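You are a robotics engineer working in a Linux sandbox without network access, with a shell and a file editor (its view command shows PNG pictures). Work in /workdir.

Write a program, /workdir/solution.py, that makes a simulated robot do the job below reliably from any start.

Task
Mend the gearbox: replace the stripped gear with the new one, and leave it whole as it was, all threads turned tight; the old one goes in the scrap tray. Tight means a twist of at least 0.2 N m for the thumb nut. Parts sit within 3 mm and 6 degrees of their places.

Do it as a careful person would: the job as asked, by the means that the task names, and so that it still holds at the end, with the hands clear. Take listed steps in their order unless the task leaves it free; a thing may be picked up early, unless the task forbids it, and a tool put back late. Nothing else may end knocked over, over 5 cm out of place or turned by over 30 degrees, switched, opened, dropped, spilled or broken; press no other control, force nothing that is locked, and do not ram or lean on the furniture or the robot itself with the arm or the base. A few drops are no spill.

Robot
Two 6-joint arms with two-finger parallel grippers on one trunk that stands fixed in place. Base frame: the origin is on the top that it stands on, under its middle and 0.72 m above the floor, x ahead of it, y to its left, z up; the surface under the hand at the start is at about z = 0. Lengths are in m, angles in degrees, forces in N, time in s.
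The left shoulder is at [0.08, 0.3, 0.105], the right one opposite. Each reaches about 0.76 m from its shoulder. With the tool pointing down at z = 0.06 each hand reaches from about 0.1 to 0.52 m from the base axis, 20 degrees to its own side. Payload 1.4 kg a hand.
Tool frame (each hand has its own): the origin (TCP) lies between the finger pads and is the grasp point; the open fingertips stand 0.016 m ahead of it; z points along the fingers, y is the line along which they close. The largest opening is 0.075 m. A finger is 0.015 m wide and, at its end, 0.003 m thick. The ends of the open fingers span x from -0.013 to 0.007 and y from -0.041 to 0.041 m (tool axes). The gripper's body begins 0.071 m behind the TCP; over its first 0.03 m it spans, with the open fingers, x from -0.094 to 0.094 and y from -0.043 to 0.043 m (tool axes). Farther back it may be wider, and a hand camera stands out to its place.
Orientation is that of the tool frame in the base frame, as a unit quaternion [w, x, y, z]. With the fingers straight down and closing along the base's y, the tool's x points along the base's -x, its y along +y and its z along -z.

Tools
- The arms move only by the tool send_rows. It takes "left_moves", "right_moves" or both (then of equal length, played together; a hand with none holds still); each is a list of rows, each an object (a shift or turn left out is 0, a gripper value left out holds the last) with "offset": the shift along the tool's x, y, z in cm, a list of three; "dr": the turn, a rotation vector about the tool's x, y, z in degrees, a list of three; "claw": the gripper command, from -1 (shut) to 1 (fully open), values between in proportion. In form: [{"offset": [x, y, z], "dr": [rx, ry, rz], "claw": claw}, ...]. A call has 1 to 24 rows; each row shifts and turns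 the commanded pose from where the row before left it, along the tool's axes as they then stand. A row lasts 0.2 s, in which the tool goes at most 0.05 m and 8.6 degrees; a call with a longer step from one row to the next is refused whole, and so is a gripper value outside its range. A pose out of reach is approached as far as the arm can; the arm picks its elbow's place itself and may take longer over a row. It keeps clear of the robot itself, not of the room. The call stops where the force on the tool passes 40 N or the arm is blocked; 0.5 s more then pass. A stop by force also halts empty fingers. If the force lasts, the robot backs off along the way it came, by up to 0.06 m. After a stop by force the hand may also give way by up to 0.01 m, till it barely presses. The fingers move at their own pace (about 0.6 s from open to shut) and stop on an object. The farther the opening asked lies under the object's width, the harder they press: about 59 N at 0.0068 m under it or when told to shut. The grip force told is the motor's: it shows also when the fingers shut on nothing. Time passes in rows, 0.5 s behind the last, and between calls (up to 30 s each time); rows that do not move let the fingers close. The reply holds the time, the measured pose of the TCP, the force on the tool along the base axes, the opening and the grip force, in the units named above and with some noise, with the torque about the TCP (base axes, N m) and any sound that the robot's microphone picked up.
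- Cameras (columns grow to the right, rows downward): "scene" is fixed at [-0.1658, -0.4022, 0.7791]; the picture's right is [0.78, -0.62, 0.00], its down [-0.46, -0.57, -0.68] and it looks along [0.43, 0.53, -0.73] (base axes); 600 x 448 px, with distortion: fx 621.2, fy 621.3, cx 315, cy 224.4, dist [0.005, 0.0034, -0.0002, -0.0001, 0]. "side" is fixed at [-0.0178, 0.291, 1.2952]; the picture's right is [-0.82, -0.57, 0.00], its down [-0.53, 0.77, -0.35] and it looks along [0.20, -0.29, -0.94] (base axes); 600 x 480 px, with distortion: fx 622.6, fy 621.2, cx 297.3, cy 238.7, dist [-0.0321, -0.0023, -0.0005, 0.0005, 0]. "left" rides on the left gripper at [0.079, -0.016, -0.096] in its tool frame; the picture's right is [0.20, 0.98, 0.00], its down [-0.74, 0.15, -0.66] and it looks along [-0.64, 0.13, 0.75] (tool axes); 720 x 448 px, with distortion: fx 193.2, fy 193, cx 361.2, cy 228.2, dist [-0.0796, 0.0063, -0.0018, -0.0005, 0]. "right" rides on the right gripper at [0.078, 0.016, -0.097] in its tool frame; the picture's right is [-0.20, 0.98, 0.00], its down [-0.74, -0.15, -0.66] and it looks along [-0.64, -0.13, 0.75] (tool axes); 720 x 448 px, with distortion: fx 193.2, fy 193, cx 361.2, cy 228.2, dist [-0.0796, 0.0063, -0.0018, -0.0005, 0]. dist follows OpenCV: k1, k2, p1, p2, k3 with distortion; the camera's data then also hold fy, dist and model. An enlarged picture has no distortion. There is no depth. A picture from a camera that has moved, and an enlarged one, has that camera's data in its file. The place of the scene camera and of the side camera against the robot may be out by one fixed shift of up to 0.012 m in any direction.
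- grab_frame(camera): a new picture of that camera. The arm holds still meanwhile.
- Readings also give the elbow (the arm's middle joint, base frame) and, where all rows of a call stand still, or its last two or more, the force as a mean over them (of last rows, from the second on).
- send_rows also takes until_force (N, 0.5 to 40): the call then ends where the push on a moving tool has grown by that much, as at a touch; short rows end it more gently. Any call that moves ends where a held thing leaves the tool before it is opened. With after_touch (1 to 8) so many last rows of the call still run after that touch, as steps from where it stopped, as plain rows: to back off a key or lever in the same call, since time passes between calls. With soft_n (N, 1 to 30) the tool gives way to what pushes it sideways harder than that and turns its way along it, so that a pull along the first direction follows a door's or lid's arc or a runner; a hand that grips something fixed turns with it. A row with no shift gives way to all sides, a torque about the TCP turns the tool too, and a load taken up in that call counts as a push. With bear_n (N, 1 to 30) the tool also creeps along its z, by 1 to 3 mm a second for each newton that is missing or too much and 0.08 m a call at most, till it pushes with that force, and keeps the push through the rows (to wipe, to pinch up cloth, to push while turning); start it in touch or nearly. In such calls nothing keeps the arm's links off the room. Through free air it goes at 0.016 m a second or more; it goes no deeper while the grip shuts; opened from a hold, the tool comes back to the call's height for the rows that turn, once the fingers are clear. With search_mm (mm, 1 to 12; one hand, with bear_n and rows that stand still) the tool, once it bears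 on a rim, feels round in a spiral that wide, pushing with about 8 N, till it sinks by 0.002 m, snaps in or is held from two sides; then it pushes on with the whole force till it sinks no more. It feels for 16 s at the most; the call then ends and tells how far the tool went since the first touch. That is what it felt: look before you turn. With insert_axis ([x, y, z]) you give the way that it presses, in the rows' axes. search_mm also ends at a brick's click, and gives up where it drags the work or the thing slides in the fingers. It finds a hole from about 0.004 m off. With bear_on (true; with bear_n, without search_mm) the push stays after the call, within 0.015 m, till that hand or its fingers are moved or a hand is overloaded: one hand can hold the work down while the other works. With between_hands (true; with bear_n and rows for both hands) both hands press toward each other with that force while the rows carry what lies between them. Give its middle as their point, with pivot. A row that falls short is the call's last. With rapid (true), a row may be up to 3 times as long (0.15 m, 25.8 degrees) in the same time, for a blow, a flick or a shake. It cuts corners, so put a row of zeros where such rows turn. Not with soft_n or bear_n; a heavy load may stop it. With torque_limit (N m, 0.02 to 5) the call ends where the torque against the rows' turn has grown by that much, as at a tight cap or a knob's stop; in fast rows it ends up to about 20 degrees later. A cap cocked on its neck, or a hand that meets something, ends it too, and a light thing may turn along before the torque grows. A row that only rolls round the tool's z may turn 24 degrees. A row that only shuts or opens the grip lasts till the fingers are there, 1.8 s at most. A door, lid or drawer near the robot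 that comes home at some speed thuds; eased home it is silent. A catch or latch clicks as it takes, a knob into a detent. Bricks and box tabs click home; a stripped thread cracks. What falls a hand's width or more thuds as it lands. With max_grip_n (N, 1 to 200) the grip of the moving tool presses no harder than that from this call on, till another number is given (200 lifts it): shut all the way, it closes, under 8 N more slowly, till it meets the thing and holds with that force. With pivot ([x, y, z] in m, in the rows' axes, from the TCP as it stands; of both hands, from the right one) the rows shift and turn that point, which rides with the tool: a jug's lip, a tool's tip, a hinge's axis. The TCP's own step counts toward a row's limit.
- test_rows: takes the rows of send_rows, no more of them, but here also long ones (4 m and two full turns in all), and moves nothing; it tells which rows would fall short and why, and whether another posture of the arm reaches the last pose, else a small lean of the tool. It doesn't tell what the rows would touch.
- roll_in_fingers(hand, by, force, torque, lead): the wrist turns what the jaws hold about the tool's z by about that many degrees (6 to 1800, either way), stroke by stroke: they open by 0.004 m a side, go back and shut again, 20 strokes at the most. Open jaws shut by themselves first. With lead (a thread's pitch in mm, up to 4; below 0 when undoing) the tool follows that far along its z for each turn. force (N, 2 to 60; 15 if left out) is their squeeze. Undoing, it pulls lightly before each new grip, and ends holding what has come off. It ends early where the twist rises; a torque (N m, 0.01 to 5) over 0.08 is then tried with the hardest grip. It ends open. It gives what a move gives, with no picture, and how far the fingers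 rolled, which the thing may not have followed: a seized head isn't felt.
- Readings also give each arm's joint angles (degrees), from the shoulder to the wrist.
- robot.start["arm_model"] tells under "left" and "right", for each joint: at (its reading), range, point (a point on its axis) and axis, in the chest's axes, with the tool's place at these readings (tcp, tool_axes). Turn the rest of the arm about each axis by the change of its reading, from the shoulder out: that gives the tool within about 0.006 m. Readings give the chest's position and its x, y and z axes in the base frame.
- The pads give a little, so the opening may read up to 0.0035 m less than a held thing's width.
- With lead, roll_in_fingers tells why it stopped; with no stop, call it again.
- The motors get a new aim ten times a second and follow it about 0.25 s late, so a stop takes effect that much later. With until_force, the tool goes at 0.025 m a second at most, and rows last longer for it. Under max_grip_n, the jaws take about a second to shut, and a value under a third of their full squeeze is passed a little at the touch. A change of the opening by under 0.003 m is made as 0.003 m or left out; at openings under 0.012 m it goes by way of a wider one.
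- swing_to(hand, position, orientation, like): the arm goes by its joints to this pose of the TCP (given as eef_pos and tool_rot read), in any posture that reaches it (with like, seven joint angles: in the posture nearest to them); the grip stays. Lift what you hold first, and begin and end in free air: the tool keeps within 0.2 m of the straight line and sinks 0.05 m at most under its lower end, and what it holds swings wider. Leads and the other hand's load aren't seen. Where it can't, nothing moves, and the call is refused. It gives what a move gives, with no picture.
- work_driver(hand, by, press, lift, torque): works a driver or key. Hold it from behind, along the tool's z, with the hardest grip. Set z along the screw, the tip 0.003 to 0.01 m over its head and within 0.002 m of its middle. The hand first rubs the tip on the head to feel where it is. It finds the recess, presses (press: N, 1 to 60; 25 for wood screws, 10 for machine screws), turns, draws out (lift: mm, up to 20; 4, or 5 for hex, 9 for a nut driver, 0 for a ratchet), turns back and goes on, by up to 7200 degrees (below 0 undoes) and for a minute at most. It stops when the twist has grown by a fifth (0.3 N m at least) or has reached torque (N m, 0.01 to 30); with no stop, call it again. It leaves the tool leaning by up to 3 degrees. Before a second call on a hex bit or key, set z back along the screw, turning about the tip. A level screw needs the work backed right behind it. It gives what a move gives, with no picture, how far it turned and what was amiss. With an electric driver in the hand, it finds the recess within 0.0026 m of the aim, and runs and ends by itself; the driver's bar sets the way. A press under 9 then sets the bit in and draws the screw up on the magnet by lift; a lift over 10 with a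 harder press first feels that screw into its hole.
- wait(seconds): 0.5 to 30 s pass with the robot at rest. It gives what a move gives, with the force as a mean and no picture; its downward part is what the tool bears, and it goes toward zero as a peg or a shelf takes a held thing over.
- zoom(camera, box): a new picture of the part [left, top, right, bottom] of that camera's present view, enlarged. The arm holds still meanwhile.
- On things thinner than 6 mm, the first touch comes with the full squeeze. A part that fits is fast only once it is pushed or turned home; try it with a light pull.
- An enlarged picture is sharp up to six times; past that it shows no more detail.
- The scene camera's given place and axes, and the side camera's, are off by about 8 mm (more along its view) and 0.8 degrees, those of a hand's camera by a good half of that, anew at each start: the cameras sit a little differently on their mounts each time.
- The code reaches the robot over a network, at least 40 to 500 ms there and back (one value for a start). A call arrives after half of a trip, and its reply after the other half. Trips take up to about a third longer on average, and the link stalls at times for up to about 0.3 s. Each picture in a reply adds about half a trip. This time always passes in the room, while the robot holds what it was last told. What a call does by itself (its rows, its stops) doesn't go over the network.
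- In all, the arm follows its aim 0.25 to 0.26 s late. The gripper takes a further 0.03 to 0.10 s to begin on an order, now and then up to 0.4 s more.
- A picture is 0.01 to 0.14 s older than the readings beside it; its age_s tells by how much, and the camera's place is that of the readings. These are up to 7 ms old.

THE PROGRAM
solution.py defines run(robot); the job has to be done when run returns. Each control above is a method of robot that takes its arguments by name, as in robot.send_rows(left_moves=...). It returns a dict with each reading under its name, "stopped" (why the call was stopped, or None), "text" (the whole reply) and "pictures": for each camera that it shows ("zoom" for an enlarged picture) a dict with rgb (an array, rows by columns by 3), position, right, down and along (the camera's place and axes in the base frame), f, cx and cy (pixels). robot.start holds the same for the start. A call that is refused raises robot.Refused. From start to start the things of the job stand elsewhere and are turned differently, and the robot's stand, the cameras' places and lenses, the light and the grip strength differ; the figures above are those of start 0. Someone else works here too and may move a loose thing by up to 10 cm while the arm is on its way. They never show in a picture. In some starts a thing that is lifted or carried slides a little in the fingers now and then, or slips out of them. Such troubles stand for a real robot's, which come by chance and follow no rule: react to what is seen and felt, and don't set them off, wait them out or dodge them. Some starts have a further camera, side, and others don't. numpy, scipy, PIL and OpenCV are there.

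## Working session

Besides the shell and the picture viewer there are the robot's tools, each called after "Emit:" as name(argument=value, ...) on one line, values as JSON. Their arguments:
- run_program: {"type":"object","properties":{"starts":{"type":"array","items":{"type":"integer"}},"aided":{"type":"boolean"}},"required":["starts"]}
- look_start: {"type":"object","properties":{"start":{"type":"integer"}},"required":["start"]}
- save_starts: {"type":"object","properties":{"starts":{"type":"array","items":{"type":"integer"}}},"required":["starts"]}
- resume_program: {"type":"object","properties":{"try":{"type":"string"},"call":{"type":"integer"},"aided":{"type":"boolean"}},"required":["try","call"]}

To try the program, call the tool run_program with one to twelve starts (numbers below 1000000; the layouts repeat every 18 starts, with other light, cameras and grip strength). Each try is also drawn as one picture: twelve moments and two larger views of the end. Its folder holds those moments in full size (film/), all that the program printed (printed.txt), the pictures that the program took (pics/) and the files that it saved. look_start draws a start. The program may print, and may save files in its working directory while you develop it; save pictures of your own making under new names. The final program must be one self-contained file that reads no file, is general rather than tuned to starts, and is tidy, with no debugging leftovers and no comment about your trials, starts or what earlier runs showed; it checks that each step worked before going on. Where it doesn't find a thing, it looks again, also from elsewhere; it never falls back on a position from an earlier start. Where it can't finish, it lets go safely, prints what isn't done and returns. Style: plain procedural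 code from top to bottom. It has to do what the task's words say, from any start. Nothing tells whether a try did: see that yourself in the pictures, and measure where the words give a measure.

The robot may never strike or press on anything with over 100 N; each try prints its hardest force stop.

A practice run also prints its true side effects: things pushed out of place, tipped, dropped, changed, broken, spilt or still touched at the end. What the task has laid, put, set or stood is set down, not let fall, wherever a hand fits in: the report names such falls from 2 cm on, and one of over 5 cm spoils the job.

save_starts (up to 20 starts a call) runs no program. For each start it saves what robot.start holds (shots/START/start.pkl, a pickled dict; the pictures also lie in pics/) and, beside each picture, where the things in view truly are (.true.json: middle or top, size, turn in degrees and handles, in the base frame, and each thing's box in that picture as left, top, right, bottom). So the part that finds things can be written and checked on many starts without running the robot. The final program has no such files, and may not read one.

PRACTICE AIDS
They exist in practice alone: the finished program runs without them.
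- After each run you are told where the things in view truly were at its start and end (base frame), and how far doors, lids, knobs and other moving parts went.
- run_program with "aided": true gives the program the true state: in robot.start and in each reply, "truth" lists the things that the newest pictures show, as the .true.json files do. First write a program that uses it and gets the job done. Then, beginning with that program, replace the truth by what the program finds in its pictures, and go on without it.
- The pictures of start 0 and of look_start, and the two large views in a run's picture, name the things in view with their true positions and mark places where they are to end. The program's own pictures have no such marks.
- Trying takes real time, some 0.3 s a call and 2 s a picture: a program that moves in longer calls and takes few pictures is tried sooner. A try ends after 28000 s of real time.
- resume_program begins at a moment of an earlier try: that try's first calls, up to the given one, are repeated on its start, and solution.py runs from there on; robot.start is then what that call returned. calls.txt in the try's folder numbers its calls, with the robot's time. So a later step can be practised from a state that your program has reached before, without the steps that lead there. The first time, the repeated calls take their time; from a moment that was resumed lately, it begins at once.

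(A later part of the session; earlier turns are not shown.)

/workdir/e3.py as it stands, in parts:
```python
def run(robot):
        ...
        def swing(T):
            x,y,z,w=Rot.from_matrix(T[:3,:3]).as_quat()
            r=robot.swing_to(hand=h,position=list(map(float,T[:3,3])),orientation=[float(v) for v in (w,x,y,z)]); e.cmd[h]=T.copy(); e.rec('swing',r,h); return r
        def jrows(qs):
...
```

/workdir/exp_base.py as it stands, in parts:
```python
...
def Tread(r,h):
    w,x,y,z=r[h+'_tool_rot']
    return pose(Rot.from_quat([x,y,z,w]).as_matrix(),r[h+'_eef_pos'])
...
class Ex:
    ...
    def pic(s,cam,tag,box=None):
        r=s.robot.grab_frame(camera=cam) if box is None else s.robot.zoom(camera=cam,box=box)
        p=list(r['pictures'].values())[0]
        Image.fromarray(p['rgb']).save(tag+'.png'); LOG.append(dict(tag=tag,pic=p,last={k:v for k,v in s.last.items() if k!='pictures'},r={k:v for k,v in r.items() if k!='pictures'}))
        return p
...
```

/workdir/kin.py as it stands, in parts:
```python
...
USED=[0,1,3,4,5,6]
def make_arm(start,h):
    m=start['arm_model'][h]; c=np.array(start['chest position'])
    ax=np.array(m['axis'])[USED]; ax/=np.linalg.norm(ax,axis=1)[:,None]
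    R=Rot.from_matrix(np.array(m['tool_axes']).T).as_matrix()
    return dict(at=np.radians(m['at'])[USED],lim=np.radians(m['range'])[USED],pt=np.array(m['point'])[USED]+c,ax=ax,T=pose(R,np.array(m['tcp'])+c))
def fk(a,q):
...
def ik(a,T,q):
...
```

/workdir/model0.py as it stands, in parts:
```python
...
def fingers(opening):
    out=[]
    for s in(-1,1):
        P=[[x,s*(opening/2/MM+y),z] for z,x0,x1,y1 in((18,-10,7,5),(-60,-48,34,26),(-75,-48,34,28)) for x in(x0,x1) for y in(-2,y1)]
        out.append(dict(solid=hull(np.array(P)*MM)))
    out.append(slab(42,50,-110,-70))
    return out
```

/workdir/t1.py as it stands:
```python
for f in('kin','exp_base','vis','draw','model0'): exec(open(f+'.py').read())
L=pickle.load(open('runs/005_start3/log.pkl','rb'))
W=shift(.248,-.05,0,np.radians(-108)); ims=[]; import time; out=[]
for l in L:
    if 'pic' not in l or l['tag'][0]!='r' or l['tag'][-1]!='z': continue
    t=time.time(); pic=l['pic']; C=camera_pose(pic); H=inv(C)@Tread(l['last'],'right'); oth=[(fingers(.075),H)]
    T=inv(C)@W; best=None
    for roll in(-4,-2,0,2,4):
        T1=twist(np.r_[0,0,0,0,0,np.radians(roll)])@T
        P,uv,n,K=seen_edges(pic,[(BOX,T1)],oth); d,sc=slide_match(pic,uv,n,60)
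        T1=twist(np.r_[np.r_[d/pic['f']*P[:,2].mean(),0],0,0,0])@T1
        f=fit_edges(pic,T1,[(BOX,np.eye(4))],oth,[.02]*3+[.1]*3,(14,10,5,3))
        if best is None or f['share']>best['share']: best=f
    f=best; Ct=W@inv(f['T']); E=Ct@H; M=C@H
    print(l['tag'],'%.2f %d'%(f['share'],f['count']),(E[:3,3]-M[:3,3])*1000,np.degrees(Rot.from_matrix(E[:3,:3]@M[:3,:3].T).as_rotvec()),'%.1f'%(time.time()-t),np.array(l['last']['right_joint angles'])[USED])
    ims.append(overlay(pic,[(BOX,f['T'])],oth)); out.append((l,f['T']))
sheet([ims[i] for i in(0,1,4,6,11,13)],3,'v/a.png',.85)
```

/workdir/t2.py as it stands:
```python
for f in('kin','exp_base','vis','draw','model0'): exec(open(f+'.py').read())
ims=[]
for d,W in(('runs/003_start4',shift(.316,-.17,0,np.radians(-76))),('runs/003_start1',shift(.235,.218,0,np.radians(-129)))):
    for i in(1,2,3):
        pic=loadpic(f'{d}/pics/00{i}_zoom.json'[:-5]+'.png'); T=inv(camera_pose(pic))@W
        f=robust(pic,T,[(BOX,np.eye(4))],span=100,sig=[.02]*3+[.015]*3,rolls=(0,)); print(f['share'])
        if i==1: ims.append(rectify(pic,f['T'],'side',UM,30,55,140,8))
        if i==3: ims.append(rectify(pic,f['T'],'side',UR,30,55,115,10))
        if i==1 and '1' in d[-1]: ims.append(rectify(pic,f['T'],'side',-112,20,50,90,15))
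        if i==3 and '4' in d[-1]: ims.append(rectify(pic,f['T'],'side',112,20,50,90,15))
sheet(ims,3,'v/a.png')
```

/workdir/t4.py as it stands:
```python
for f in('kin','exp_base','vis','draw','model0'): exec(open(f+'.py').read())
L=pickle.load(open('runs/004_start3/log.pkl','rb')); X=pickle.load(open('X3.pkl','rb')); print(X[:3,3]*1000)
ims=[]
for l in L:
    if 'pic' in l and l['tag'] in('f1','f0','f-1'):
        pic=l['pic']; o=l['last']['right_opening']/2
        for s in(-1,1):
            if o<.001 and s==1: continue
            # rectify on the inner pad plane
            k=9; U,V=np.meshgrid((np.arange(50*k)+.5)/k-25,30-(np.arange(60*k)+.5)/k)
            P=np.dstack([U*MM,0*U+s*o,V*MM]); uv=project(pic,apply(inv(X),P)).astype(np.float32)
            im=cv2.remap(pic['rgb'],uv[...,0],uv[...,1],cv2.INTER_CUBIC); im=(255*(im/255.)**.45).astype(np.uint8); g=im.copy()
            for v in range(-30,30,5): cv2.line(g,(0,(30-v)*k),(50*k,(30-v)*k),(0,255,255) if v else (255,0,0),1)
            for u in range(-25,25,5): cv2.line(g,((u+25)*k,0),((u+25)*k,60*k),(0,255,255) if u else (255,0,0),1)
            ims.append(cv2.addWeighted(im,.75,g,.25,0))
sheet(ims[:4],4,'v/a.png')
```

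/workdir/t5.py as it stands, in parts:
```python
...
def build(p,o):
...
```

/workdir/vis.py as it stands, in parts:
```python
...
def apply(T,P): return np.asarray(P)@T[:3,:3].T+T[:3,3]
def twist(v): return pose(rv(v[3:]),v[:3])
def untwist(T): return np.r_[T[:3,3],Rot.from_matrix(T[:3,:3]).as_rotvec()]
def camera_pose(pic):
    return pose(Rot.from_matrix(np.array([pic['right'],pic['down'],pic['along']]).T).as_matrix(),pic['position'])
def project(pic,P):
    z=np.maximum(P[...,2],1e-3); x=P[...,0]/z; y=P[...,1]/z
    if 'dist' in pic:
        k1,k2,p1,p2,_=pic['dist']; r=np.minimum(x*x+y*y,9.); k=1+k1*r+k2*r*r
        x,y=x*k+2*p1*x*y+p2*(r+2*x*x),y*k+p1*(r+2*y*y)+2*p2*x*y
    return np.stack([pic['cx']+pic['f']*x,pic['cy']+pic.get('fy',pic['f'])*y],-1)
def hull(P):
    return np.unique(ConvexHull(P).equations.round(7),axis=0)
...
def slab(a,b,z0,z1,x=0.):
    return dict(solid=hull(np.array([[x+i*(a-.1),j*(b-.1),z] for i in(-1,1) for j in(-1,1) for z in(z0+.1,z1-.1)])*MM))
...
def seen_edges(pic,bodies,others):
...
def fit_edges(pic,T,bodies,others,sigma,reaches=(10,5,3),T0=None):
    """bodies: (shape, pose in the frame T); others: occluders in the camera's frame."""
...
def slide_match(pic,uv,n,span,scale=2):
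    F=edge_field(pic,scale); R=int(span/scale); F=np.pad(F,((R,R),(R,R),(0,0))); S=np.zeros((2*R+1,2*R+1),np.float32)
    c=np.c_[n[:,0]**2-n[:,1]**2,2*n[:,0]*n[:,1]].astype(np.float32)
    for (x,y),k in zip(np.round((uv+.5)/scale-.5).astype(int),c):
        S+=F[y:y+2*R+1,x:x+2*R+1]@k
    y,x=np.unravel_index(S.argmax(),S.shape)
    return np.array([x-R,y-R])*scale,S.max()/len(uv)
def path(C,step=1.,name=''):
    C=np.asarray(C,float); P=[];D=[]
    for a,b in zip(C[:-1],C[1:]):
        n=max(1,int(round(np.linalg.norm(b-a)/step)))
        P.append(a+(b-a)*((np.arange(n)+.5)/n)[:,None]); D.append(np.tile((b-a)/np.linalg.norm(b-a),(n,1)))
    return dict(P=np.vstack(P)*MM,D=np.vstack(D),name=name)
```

View /workdir/v/a.png

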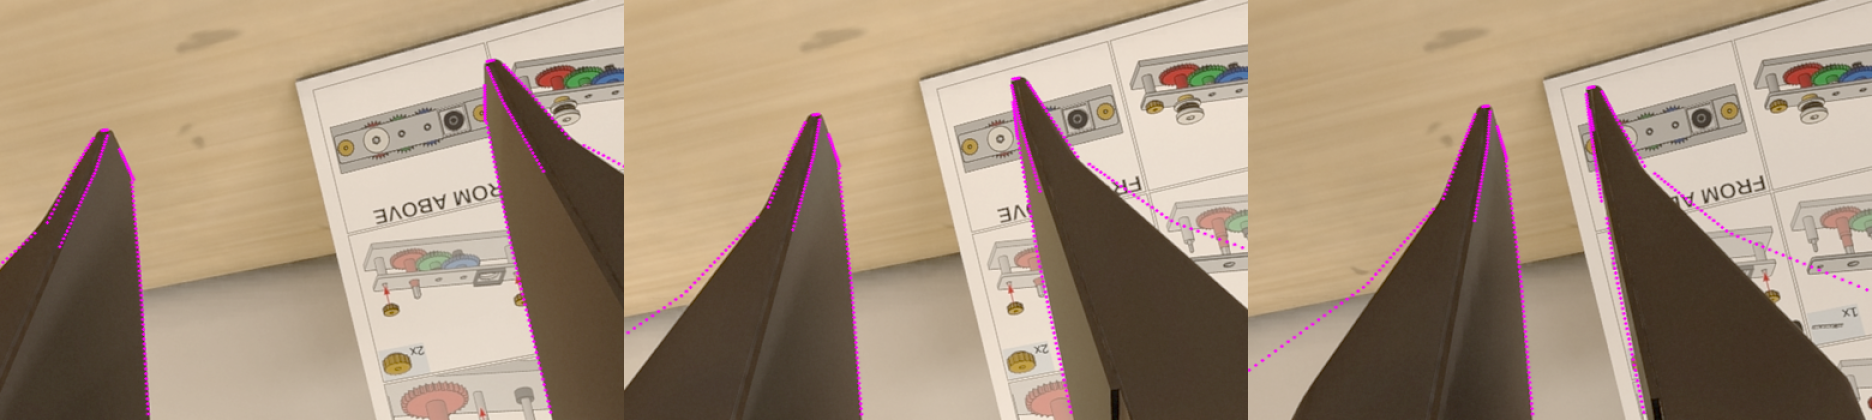

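```bash
cd /workdir; cat > t6.py <<'E'
for f in('kin','exp_base','vis','draw','model0','bundle'): exec(open(f+'.py').read())
par,views=pickle.load(open('fing.pkl','rb')); X=inv(views[0]['T']); X[0,3]=.0745; c=X[:3,3]/MM
for z in(16,15,14,12,9,6,3,0,-4,-8,-12,-16,-22,-28,-34,-40):
    rows={'out':[],'in':[]}
    for v in views:
        o=v['arg']*500; ys=np.arange(-90,90,.02); P=np.c_[0*ys+5,ys,0*ys+z]*MM; uv=project(v['pic'],apply(inv(X),P))
        h,w=v['pic']['rgb'].shape[:2]; ok=(uv[:,0]>1)&(uv[:,0]<w-2)&(uv[:,1]>1)&(uv[:,1]<h-2)
        g=cv2.remap(v['pic']['rgb'].astype(np.float32).mean(2),uv[None,:,0].astype(np.float32),uv[None,:,1].astype(np.float32),cv2.INTER_LINEAR)[0]
        for s in(-1,1):
            i=np.argmin(abs(ys-s*(o+1.2)))
            if not ok[i] or g[i]>80: continue
            for nm,d in(('out',s),('in',-s)):
                j=i
                while 0<j<len(ys)-1 and ok[j] and g[j]<100: j+=d
                if ok[j] and 0<j<len(ys)-1 and v['pic']['f']>500:
                    # point y = s*(o+yl) = cy + k*(ys-cy)
                    rows[nm].append(([ys[j]-c[1],-s],s*o-c[1]))
    out=f'{z:4d}'
    for nm,r in rows.items():
        if nm=='in': r=[t for t in r if abs(t[0][0])>8]
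        if len(r)<3: continue
        A=np.array([t[0] for t in r]);b=np.array([t[1] for t in r]); (k,yl),res=np.linalg.lstsq(A,b,rcond=None)[:2]
        out+=f'   {nm} n={len(r)} x={c[0]+k*(5-c[0]):.1f} y={yl:.2f} z={c[2]+k*(z-c[2]):.1f} res={np.abs(A@[k,yl]-b).max():.2f}'
    print(out)
E
python3 t6.py
```

```text
  16   out n=3 x=5.2 y=2.50 z=15.7 res=0.02   in n=3 x=4.4 y=1.29 z=17.0 res=0.08
  15   out n=6 x=5.1 y=2.88 z=14.9 res=0.12   in n=4 x=3.6 y=0.24 z=17.3 res=0.10
  14   out n=6 x=4.9 y=3.14 z=14.1 res=0.14   in n=4 x=3.0 y=0.15 z=17.2 res=0.07
  12   out n=6 x=4.9 y=3.51 z=12.2 res=0.14   in n=4 x=1.6 y=0.20 z=17.3 res=0.07
   9   out n=6 x=5.0 y=4.02 z=9.0 res=0.06   in n=4 x=-0.4 y=0.15 z=17.1 res=0.09
   6   out n=6 x=4.9 y=4.63 z=6.2 res=0.06   in n=4 x=-2.5 y=0.06 z=16.9 res=0.08
   3   out n=6 x=3.2 y=6.20 z=5.6 res=0.84   in n=4 x=-4.8 y=0.06 z=16.9 res=0.06
   0   out n=6 x=4.9 y=5.70 z=0.1 res=0.11   in n=4 x=-3.2 y=-2.02 z=11.2 res=1.35
  -4   out n=6 x=5.0 y=6.38 z=-3.9 res=0.19   in n=4 x=-8.6 y=-0.13 z=13.8 res=0.13
  -8   out n=6 x=5.0 y=7.08 z=-8.0 res=0.18   in n=4 x=-10.8 y=0.03 z=11.8 res=0.10
 -12   out n=6 x=5.3 y=7.95 z=-12.4 res=0.18   in n=4 x=-13.0 y=0.06 z=9.5 res=0.11
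 -16   out n=6 x=5.5 y=9.56 z=-16.5 res=0.21   in n=4 x=-15.3 y=0.06 z=7.0 res=0.09
 -22   out n=6 x=5.5 y=12.04 z=-22.5 res=0.21   in n=4 x=-18.6 y=0.02 z=2.8 res=0.05
 -28   out n=5 x=5.5 y=14.54 z=-28.5 res=0.17   in n=3 x=-22.8 y=0.36 z=-1.2 res=0.03
 -34   out n=4 x=5.9 y=16.96 z=-34.8 res=0.13   in n=4 x=-26.7 y=0.49 z=-6.2 res=0.06
 -40   out n=4 x=5.7 y=19.50 z=-40.6 res=0.13   in n=4 x=-28.5 y=-0.36 z=-13.5 res=0.90
```

```bash
cd /workdir; cat > fing.py <<'E'
def finger_points(side,opening,points):
    return np.array([[x,side*(opening/2/MM+y),z] for x,y,z in points],float)
def finger_shape(opening):
    shape=[]
    for side in(-1,1):
        for line in(((-2.5,0,16),(5.5,0,16)),((7,.5,15.2),(7,2.2,15.2)),((-5,0,14.3),(-25,0,-7.5)),((7,2.95,13.5),(7,7.6,-12)),((7.3,9.3,-17),(7.7,19.5,-41.7))):
            shape.append(path(finger_points(side,opening,line),.5 if line[0][2]>15 else 1.5))
        shape.append(dict(solid=hull(MM*finger_points(side,opening,[(x,y,z) for z,x0,y1 in((15,-3,2),(-12,-28,7)) for x in(x0,6.6) for y in(.3,y1)]))))
    return shape
def hand_shape(opening,grow):
    shape=[slab(35+grow,55+grow,-190,-71,-30)]
    for side in(-1,1):
        for levels in(((16,-4,3),(-13,-30,8)),((-13,-30,8),(-71,-82,32))):
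            P=[(x,y,z+grow*(z>0)) for z,x0,y1 in levels for x in(x0-grow,7.5+grow) for y in(-grow,y1+grow)]
            shape.append(dict(solid=hull(MM*finger_points(side,opening,P))))
    return shape
E
cat > t7.py <<'E'
for f in('kin','exp_base','vis','draw','model0','bundle','fing'): exec(open(f+'.py').read())
ims=[]
for h in('left','right'):
    out=[]
    for s in range(18):
        st=pickle.load(open(f'shots/{s}/start.pkl','rb')); pic=st['pictures'][h]; T=inv(camera_pose(pic))@Tread(st,h); B=[(finger_shape(.075),np.eye(4))]
        P,uv,n,K=seen_edges(pic,[(B[0][0],T)],[]); d,sc=slide_match(pic,uv,n,16,1)
        T1=twist(np.r_[d/pic['f']*P[:,2].mean(),0,0,0,0])@T
        f=fit_edges(pic,T1,B,[],[.005]*3+[.006]*3,(5,3,3),T0=T)
        out.append(np.r_[(inv(f['T'])[:3,3]-inv(T)[:3,3])*1000,np.degrees(untwist(inv(T)@f['T'])[3:]),f['share']])
    out=np.array(out); print(h,inv(T)[:3,3]*1000); print(out[:6]); print(out.mean(0),out.std(0),out[:,6].min())
E
python3 t7.py
```

```text
left [ 79.13 -16.38 -96.29]
[[-5.09  6.46 -2.01  0.46  0.24 -0.25  0.95]
 [-0.57  0.36  3.47 -0.02 -0.07  0.04  0.92]
 [-2.43  1.04  2.6   0.1  -0.01 -0.07  0.96]
 [ 0.68  2.79 -4.51 -0.05  0.14  0.02  0.95]
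 [ 2.07  3.5   1.41  0.06  0.01  0.05  0.97]
 [ 2.59 -0.53 -2.9   0.11 -0.   -0.06  0.95]]
[ 0.32  0.79  1.55  0.05 -0.01 -0.02  0.93] [3.39 2.41 3.96 0.18 0.1  0.12 0.07] 0.6339700133632646
right [ 77.38  16.68 -96.33]
[[ 1.69  4.21 -4.4   0.05  0.05  0.07  0.94]
 [ 3.26  0.87  2.68  0.17 -0.11 -0.11  0.93]
 [-4.91 -1.77 -2.08  0.37  0.09 -0.19  0.94]
 [-2.23 -4.55  1.28 -0.05  0.02 -0.04  0.95]
 [ 2.5   1.58  4.88 -0.19  0.01  0.16  0.91]
 [ 2.89 -1.65 -6.36  0.23 -0.17 -0.03  0.93]]
[ 0.24 -0.08 -0.48  0.09 -0.01 -0.03  0.91] [2.83 2.83 3.93 0.23 0.09 0.13 0.09] 0.5456738110208585
```

```bash
cd /workdir
mkdir -p src dev old; mv e1.py e2.py e3.py t1.py t2.py t3.py t4.py t5.py t6.py t7.py old/
cat > src/a_geom.py <<'E'
"""Mends the winch gearbox: strips it down, swaps the green gear and builds it up again.

Every hand camera is first located against its own fingers. Edge models of the parts are then
fitted to its pictures, which gives the true place of the hand against the gearbox and of the
part in the hand. Model sizes are in mm, everything else is in m and radians.
"""
import cv2
import numpy as np
from scipy.spatial import ConvexHull
from scipy.spatial.transform import Rotation

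MM = 0.001
DEG = np.pi / 180
HANDS = ('left', 'right')
JOINTS = [0, 1, 3, 4, 5, 6]
EYE = np.eye(4)


# ---------------------------------------------------------------- poses and arm kinematics

def turn(vector):
    return cv2.Rodrigues(np.array(vector, float))[0]


def pose(R, p):
    T = np.eye(4)
    T[:3, :3] = R
    T[:3, 3] = p
    return T


def shift(x=0., y=0., z=0., yaw=0.):
    return pose(turn([0, 0, yaw]), [x, y, z])


def inv(T):
    return pose(T[:3, :3].T, -T[:3, :3].T @ T[:3, 3])


def apply(T, points):
    return np.asarray(points) @ T[:3, :3].T + T[:3, 3]


def twist(v):
    return pose(turn(v[3:]), v[:3])


def untwist(T):
    return np.r_[T[:3, 3], Rotation.from_matrix(T[:3, :3]).as_rotvec()]


def yaw_of(T):
    return np.arctan2(T[1, 0] - T[0, 1], T[0, 0] + T[1, 1])


def tilt_of(T):
    return np.arccos(np.clip(T[2, 2], -1, 1))


def wrap(angle, period=2 * np.pi):
    return (angle + period / 2) % period - period / 2


def raised(T, height):
    return shift(z=height) @ T


def pointing_down(x, y, z, yaw=0., pitch=0.):
    """Tool pose; at yaw 0 the camera is on the robot's side, and pitch leans the fingers away from it."""
    return pose(turn([0, 0, yaw]) @ turn([0, np.pi - pitch, 0]), [x, y, z])


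def forward(arm, q):
    """Tool poses and Jacobians for rows of joint angles."""
    R = np.tile(np.eye(3), (len(q), 1, 1))
    p = np.zeros((len(q), 3))
    axes, points = [], []
    for i in range(6):
        axis, point = arm['axis'][i], arm['point'][i]
        K = np.cross(np.eye(3), axis)
        angle = (q[:, i] - arm['at'][i])[:, None, None]
        axes.append(R @ axis)
        points.append(R @ point + p)
        R = R @ (np.eye(3) + np.sin(angle) * K + (1 - np.cos(angle)) * (K @ K))
        p = points[-1] - R @ point
    T = np.tile(EYE, (len(q), 1, 1))
    T[:, :3, :3] = R @ arm['tool'][:3, :3]
    T[:, :3, 3] = R @ arm['tool'][:3, 3] + p
    axes, points = np.stack(axes, 2), np.stack(points, 2)
    return T, np.concatenate([np.cross(axes, T[:, :3, 3, None] - points, axis=1), axes], 1)


def tool_at(arm, q):
    return forward(arm, q[None])[0][0]


def pose_errors(goals, T):
    spin = Rotation.from_matrix(goals[:, :3, :3] @ T[:, :3, :3].transpose(0, 2, 1)).as_rotvec()
    return np.c_[goals[:, :3, 3] - T[:, :3, 3], spin]


def inverse(arm, goals, seed=None, margin=DEG):
    """True joint angles for tool poses. At a joint's end the orientation gives way, not the place."""
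    goals = np.asarray(goals)
    low = arm['range'][:, 0] + arm['offset'] + margin
    high = arm['range'][:, 1] + arm['offset'] - margin
    if seed is None:
        away = goals[:, :2, 3] - 0.044 * goals[:, :2, 0] - arm['point'][0, :2]
        bearing = np.arctan2(away[:, 1], away[:, 0])
        roll = wrap(np.arctan2(-goals[:, 0, 1], goals[:, 1, 1]) - bearing)
        seed = np.tile(np.array([0, 20, 90, 70, 90, 0]) * DEG, (len(goals), 1))
        seed[:, 0] = bearing * np.sign(arm['axis'][0, 2])
        seed[:, 5] = roll * np.sign(arm['axis'][5, 2])
    q = np.clip(np.broadcast_to(seed, (len(goals), 6)), low, high)
    weight = np.array([1, 1, 1, .02, .02, .02])
    for _ in range(25):
        T, J = forward(arm, q)
        error = pose_errors(goals, T) * weight
        J = J * weight[:, None]
        free = np.ones(q.shape, bool)
        for _ in range(2):
            A = J * free[:, None]
            At = A.transpose(0, 2, 1)
            step = np.linalg.solve(At @ A + 1e-6 * np.eye(6), At @ error[..., None])[..., 0]
            free &= ~((q <= low) & (step < 0) | (q >= high) & (step > 0))
        largest = np.abs(step).max(1, keepdims=True)
        q = np.clip(q + step * np.minimum(1, .3 / (largest + 1e-12)), low, high)
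        if largest.max() < 1e-5:
            break
    return q, pose_errors(goals, forward(arm, q)[0])
E
cat > src/b_shapes.py <<'E'


# ---------------------------------------------------------------- shapes
# A shape is a list of features: edges (points and directions), cylinder flanks and convex solids.

def circle(r, z, x=0., count=24, phase=0.):
    angle = phase + np.arange(count) * 2 * np.pi / count
    return np.c_[x + r * np.cos(angle), r * np.sin(angle), np.full(count, z)]


def line(corners, step=2., closed=False):
    corners = np.asarray(corners, float)
    if closed:
        corners = np.vstack([corners, corners[:1]])
    points, directions = [], []
    for a, b in zip(corners[:-1], corners[1:]):
        length = np.linalg.norm(b - a)
        count = max(1, round(length / step))
        points.append(a + (b - a) * ((np.arange(count) + .5) / count)[:, None])
        directions.append(np.tile((b - a) / length, (count, 1)))
    return {'points': np.vstack(points) * MM, 'directions': np.vstack(directions)}


def ring(r, z, x=0., count=48):
    points = circle(r, z, count=count)
    return {'points': (points + [x, 0, 0]) * MM, 'directions': np.cross([0, 0, 1], points) / r}


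def frame(a, b, z, x=0., cut=0., step=2.):
    edge = line([[a, b, z], [-a, b, z], [-a, -b, z], [a, -b, z]], step, True)
    keep = (np.abs(edge['points'][:, :2]) < np.array([a - cut, b - cut]) * MM).any(1)
    return {'points': edge['points'][keep] + [x * MM, 0, 0], 'directions': edge['directions'][keep]}


def flank(r, z0, z1, x=0.):
    return {'flank': np.array([r, z0, z1, x]) * MM}


def solid(corners):
    corners = np.asarray(corners, float) * MM
    return {'planes': np.unique(ConvexHull(corners).equations.round(7), axis=0)}


def drum(r, z0, z1, x=0.):
    feature = solid(np.vstack([circle(r - .15, z0 + .15, x), circle(r - .15, z1 - .15, x)]))
    levels = np.linspace(z0, z1, 2 + int((z1 - z0) / 10))
    feature['skin'] = np.vstack([circle(r, z, x, int(6 + r)) for z in levels]) * MM
    return feature


def slab(a, b, z0, z1, x=0.):
    feature = solid([[x + i * (a - .15), j * (b - .15), z]
                     for i in (-1, 1) for j in (-1, 1) for z in (z0 + .15, z1 - .15)])
    feature['skin'] = frame(a, b, z1, x, step=6.)['points']
    return feature


def on_finger(side, opening, points):
    return [[x, side * (opening / 2 / MM + y), z] for x, y, z in points]


def finger_shape(opening):
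    """The edges of the finger ends that the hand camera sees."""
    outline = (((-2.5, 0, 16), (5.5, 0, 16)), ((7, .5, 15.2), (7, 2.2, 15.2)), ((-5, 0, 14.3), (-25, 0, -7.5)),
               ((7, 2.95, 13.5), (7, 7.6, -12)), ((7.3, 9.3, -17), (7.7, 19.5, -41.7)))
    core = [(x, y, z) for z, back, thick in ((15, -3, 2), (-12, -28, 7)) for x in (back, 6.6) for y in (.3, thick)]
    shape = []
    for side in (-1, 1):
        shape += [line(on_finger(side, opening, edge), .5 if edge[0][2] > 15 else 1.5) for edge in outline]
        shape.append(solid(on_finger(side, opening, core)))
    return shape


def hand_shape(opening, grow=0.):
    """Solids of the fingers and of the gripper's body."""
    shape = [slab(52, 60, -230, -71, -42)]
    for side in (-1, 1):
        for levels in (((16 + grow, -4, 3), (-13, -30, 8)), ((-13, -30, 8), (-71, -82, 32))):
            corners = [(x, y, z) for z, back, thick in levels
                       for x in (back - grow, 7.5 + grow) for y in (-grow, thick + grow)]
            shape.append(solid(on_finger(side, opening, corners)))
    return shape
E
cat > src/d_vision.py <<'E'


# ---------------------------------------------------------------- fitting shapes to pictures
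# A body is a shape with its pose in the camera's frame.

def camera_pose(pic):
    axes = np.array([pic['right'], pic['down'], pic['along']]).T
    return pose(Rotation.from_matrix(axes).as_matrix(), pic['position'])


def project(pic, points):
    depth = np.maximum(points[..., 2], 1e-3)
    x, y = points[..., 0] / depth, points[..., 1] / depth
    if 'dist' in pic:
        k1, k2, p1, p2 = pic['dist'][:4]
        r = np.minimum(x * x + y * y, 9.)
        k = 1 + k1 * r + k2 * r * r
        x, y = x * k + 2 * p1 * x * y + p2 * (r + 2 * x * x), y * k + p1 * (r + 2 * y * y) + 2 * p2 * x * y
    return np.stack([pic['cx'] + pic['f'] * x, pic['cy'] + pic.get('fy', pic['f']) * y], -1)


def in_picture(pic, points, pixels):
    height, width = pic['rgb'].shape[:2]
    return (points[..., 2] > .02) & (pixels > 3).all(-1) & (pixels < [width - 4, height - 4]).all(-1)


def edges_of(shape, eye):
    points, directions = [np.zeros((0, 3))], [np.zeros((0, 3))]
    for feature in shape:
        if 'points' in feature:
            points.append(feature['points'])
            directions.append(feature['directions'])
        elif 'flank' in feature:
            r, z0, z1, x = feature['flank']
            away = eye[:2] - [x, 0]
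            spread = np.arccos(min(1, r / np.linalg.norm(away)))
            z = np.linspace(z0, z1, 2 + int((z1 - z0) / .0012))
            for angle in np.arctan2(away[1], away[0]) + np.array([-spread, spread]):
                points.append(np.c_[0 * z + x + r * np.cos(angle), 0 * z + r * np.sin(angle), z])
                directions.append(np.tile([0, 0, 1.], (len(z), 1)))
    return np.vstack(points), np.vstack(directions)


def hidden(points, bodies):
    covered = np.zeros(len(points), bool)
    for shape, T in bodies:
        back = inv(T)
        local = apply(back, points)
        for planes in (feature['planes'] for feature in shape if 'planes' in feature):
            start = local @ planes[:, :3].T + planes[:, 3]
            slope = planes[:, :3] @ back[:3, 3] + planes[:, 3] - start
            cross = -start / np.where(np.abs(slope) < 1e-12, 1e-12, slope)
            enter = np.maximum(np.where(slope < 0, cross, 0).max(1), 0)
            covered |= enter < np.minimum(np.where(slope >= 0, cross, 1).min(1), 1)
    return covered


def seen_edges(pic, shape, T, others):
    """Visible edge points in the shape's frame, their pixels and their normals in the picture."""
    local, directions = edges_of(shape, inv(T)[:3, 3])
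    points = apply(T, local)
    pixels = project(pic, points)
    keep = in_picture(pic, points, pixels)
    keep[keep] = ~hidden(points[keep], [(shape, T)] + others)
    along = project(pic, apply(T, local[keep] + 1e-4 * directions[keep])) - pixels[keep]
    along /= np.linalg.norm(along, axis=1, keepdims=True) + 1e-12
    return local[keep], pixels[keep], np.c_[-along[:, 1], along[:, 0]]


def sample(image, pixels):
    pixels = pixels.astype(np.float32)
    return cv2.remap(image, pixels[..., 0], pixels[..., 1], cv2.INTER_LINEAR, borderMode=cv2.BORDER_REPLICATE)


def tones(pic):
    if 'tones' not in pic:
        pic['tones'] = cv2.GaussianBlur(np.sqrt(pic['rgb'].astype(np.float32) + 12), (0, 0), .7)
    return pic['tones']


def edge_marks(pic, pixels, normals, reach):
    """Where each normal crosses an edge of the picture, and how clear that edge is."""
    steps = np.arange(-reach - 2., reach + 3)
    across = pixels[:, None] + normals[:, None] * steps[:, None]
    along = np.c_[normals[:, 1], -normals[:, 0]][:, None]
    profile = sum(sample(tones(pic), across + k * along) for k in (-1.2, 0, 1.2)) / 3
    slope = np.linalg.norm(profile[:, 2:] - profile[:, :-2], axis=2) / 2
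    a, b, c = slope[:, :-2], slope[:, 1:-1], slope[:, 2:]
    peak = (b > a) & (b >= c)
    at = steps[2:-2] + np.where(peak, .5 * (a - c) / np.minimum(a - 2 * b + c, -1e-9), 0)
    return at, np.where(peak, b ** 2 / (b ** 2 + .35 ** 2), 0)


def fit_edges(pic, shape, T, others, expected, spread, reaches):
    """Pulls the shape onto the picture's edges; spread is how far it may be from the expected pose."""
    prior = np.diag(1 / np.asarray(spread, float) ** 2)
    for reach in reaches:
        local, pixels, normals = seen_edges(pic, shape, T, others)
        if len(local) < 12:
            return {'T': T, 'info': np.zeros((6, 6)), 'share': 0., 'good': 0., 'score': -1.}
        at, clear = edge_marks(pic, pixels, normals, reach)
        J = np.stack([((project(pic, apply(T @ twist(v), local)) - pixels) * normals).sum(1) / 1e-5
                      for v in np.eye(6) * 1e-5], 1)
        gone = untwist(inv(expected) @ T)
        step = np.zeros(6)
        for width in np.geomspace(reach / 2, max(.7, reach / 6), 6):
            votes = clear * np.exp(-.5 * ((at - (J @ step)[:, None]) / width) ** 2)
            total = votes.sum(1)
            weight = total / (total + .25) / (4 * width ** 2)
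            info = J.T @ (J * weight[:, None])
            pull = J.T @ (weight * (votes * at).sum(1) / (total + 1e-9))
            step = np.linalg.solve(info + prior, pull - prior @ gone)
        T = T @ twist(step)
    good = (clear * np.exp(-.5 * (at - (J @ step)[:, None]) ** 2)).max(1)
    gone = untwist(inv(expected) @ T)
    return {'T': T, 'info': info, 'share': good.mean(), 'good': good.sum(),
            'score': good.sum() / (len(good) + 10) - .003 * gone @ prior @ gone}


def slide_to_match(pic, shape, T, others, span):
    """Moves the shape across the view, by up to span pixels, to where the edges run as it has them."""
    local, pixels, normals = seen_edges(pic, shape, T, others)
    if len(local) < 12:
        return T
    if 'grain' not in pic:
        half = cv2.resize(tones(pic), None, fx=.5, fy=.5, interpolation=cv2.INTER_AREA)
        gx, gy = cv2.Sobel(half, cv2.CV_32F, 1, 0) / 8, cv2.Sobel(half, cv2.CV_32F, 0, 1) / 8
        grain = np.dstack([(gx * gx - gy * gy).sum(2), 2 * (gx * gy).sum(2)])
        pic['grain'] = cv2.GaussianBlur(grain / ((gx * gx + gy * gy).sum(2) + .16)[..., None], (0, 0), .8)
    n = max(2, int(span / 2))
    grain = np.pad(pic['grain'], ((n, n), (n, n), (0, 0)))
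    wanted = np.c_[normals[:, 0] ** 2 - normals[:, 1] ** 2, 2 * normals.prod(1)].astype(np.float32)
    score = sum(grain[y:y + 2 * n + 1, x:x + 2 * n + 1] @ k
                for (x, y), k in zip(np.round(pixels / 2 - .25).astype(int), wanted))
    y, x = np.unravel_index(score.argmax(), score.shape)
    depth = np.median(apply(T, local)[:, 2])
    return shift(*(2 * np.array([x - n, y - n]) * depth / pic['f'])) @ T


def find_shape(pic, shape, guesses, others, spread, span):
    """The best fit from several guesses; span is how far off they may be, in m."""
    fits = []
    for guess in guesses:
        pixels = min(150, span * pic['f'] / max(.08, guess[2, 3]))
        for T in (guess, slide_to_match(pic, shape, guess, others, pixels)):
            fits.append(fit_edges(pic, shape, T, others, guess, spread, (9, 5, 3)))
    return max(fits, key=lambda fit: fit['score'])
E
```

```text
(no output)
```

```bash
cd /workdir; cat > old/t8.py <<'E'
import sys,pickle,collections
exec(open('kin.py').read()); exec(open('exp_base.py').read())
np.set_printoptions(precision=2,suppress=True,linewidth=200)
for d,s in (('runs/004_start3',3),('runs/006_start6',6)):
    s=pickle.load(open(f'shots/{s}/start.pkl','rb')); L=pickle.load(open(d+'/log.pkl','rb')); E=[];Tq=[]
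    for l in L:
        if 'pic' in l: continue
        h=l['h']; a=make_arm(s,h); r=l['r']; q=np.radians(r[h+'_joint angles'])[USED]
        qc,_=ik(a,l['cmd'][h],q); qm,_=ik(a,Tread(r,h),q); J=fk(a,qm)[1]
        E.append(qm-qc); Tq.append(J.T@np.r_[r[h+'_contact_force'],r[h+'_torque']])
    E=np.array(E);Tq=np.array(Tq)
    for j in range(6):
        k,b=np.polyfit(E[:,j],Tq[:,j],1); print(j,'kp %.1f b %.2f res %.2f range deg %.2f %.2f'%(k,b,np.std(Tq[:,j]-k*E[:,j]-b),*np.degrees([E[:,j].min(),E[:,j].max()])))
E
python3 old/t8.py
```

```text
0 kp 16.0 b 0.03 res 0.13 range deg -0.77 0.32
1 kp -11.7 b 0.03 res 0.22 range deg -0.89 0.76
2 kp 45.2 b -0.02 res 0.48 range deg -0.68 1.13
3 kp -34.3 b 0.09 res 0.36 range deg -0.80 0.47
4 kp -11.6 b -0.08 res 0.10 range deg -0.98 -0.32
5 kp 4.8 b 0.01 res 0.04 range deg -1.12 0.44
0 kp 18.2 b 0.02 res 0.18 range deg -0.45 0.47
1 kp -17.8 b 0.14 res 0.33 range deg -1.17 1.38
2 kp 83.7 b -0.05 res 0.57 range deg -0.83 1.13
3 kp -36.4 b 0.02 res 0.60 range deg -0.91 0.74
4 kp -13.6 b -0.03 res 0.10 range deg -0.46 0.28
5 kp 7.5 b 0.03 res 0.04 range deg -0.88 0.59
```

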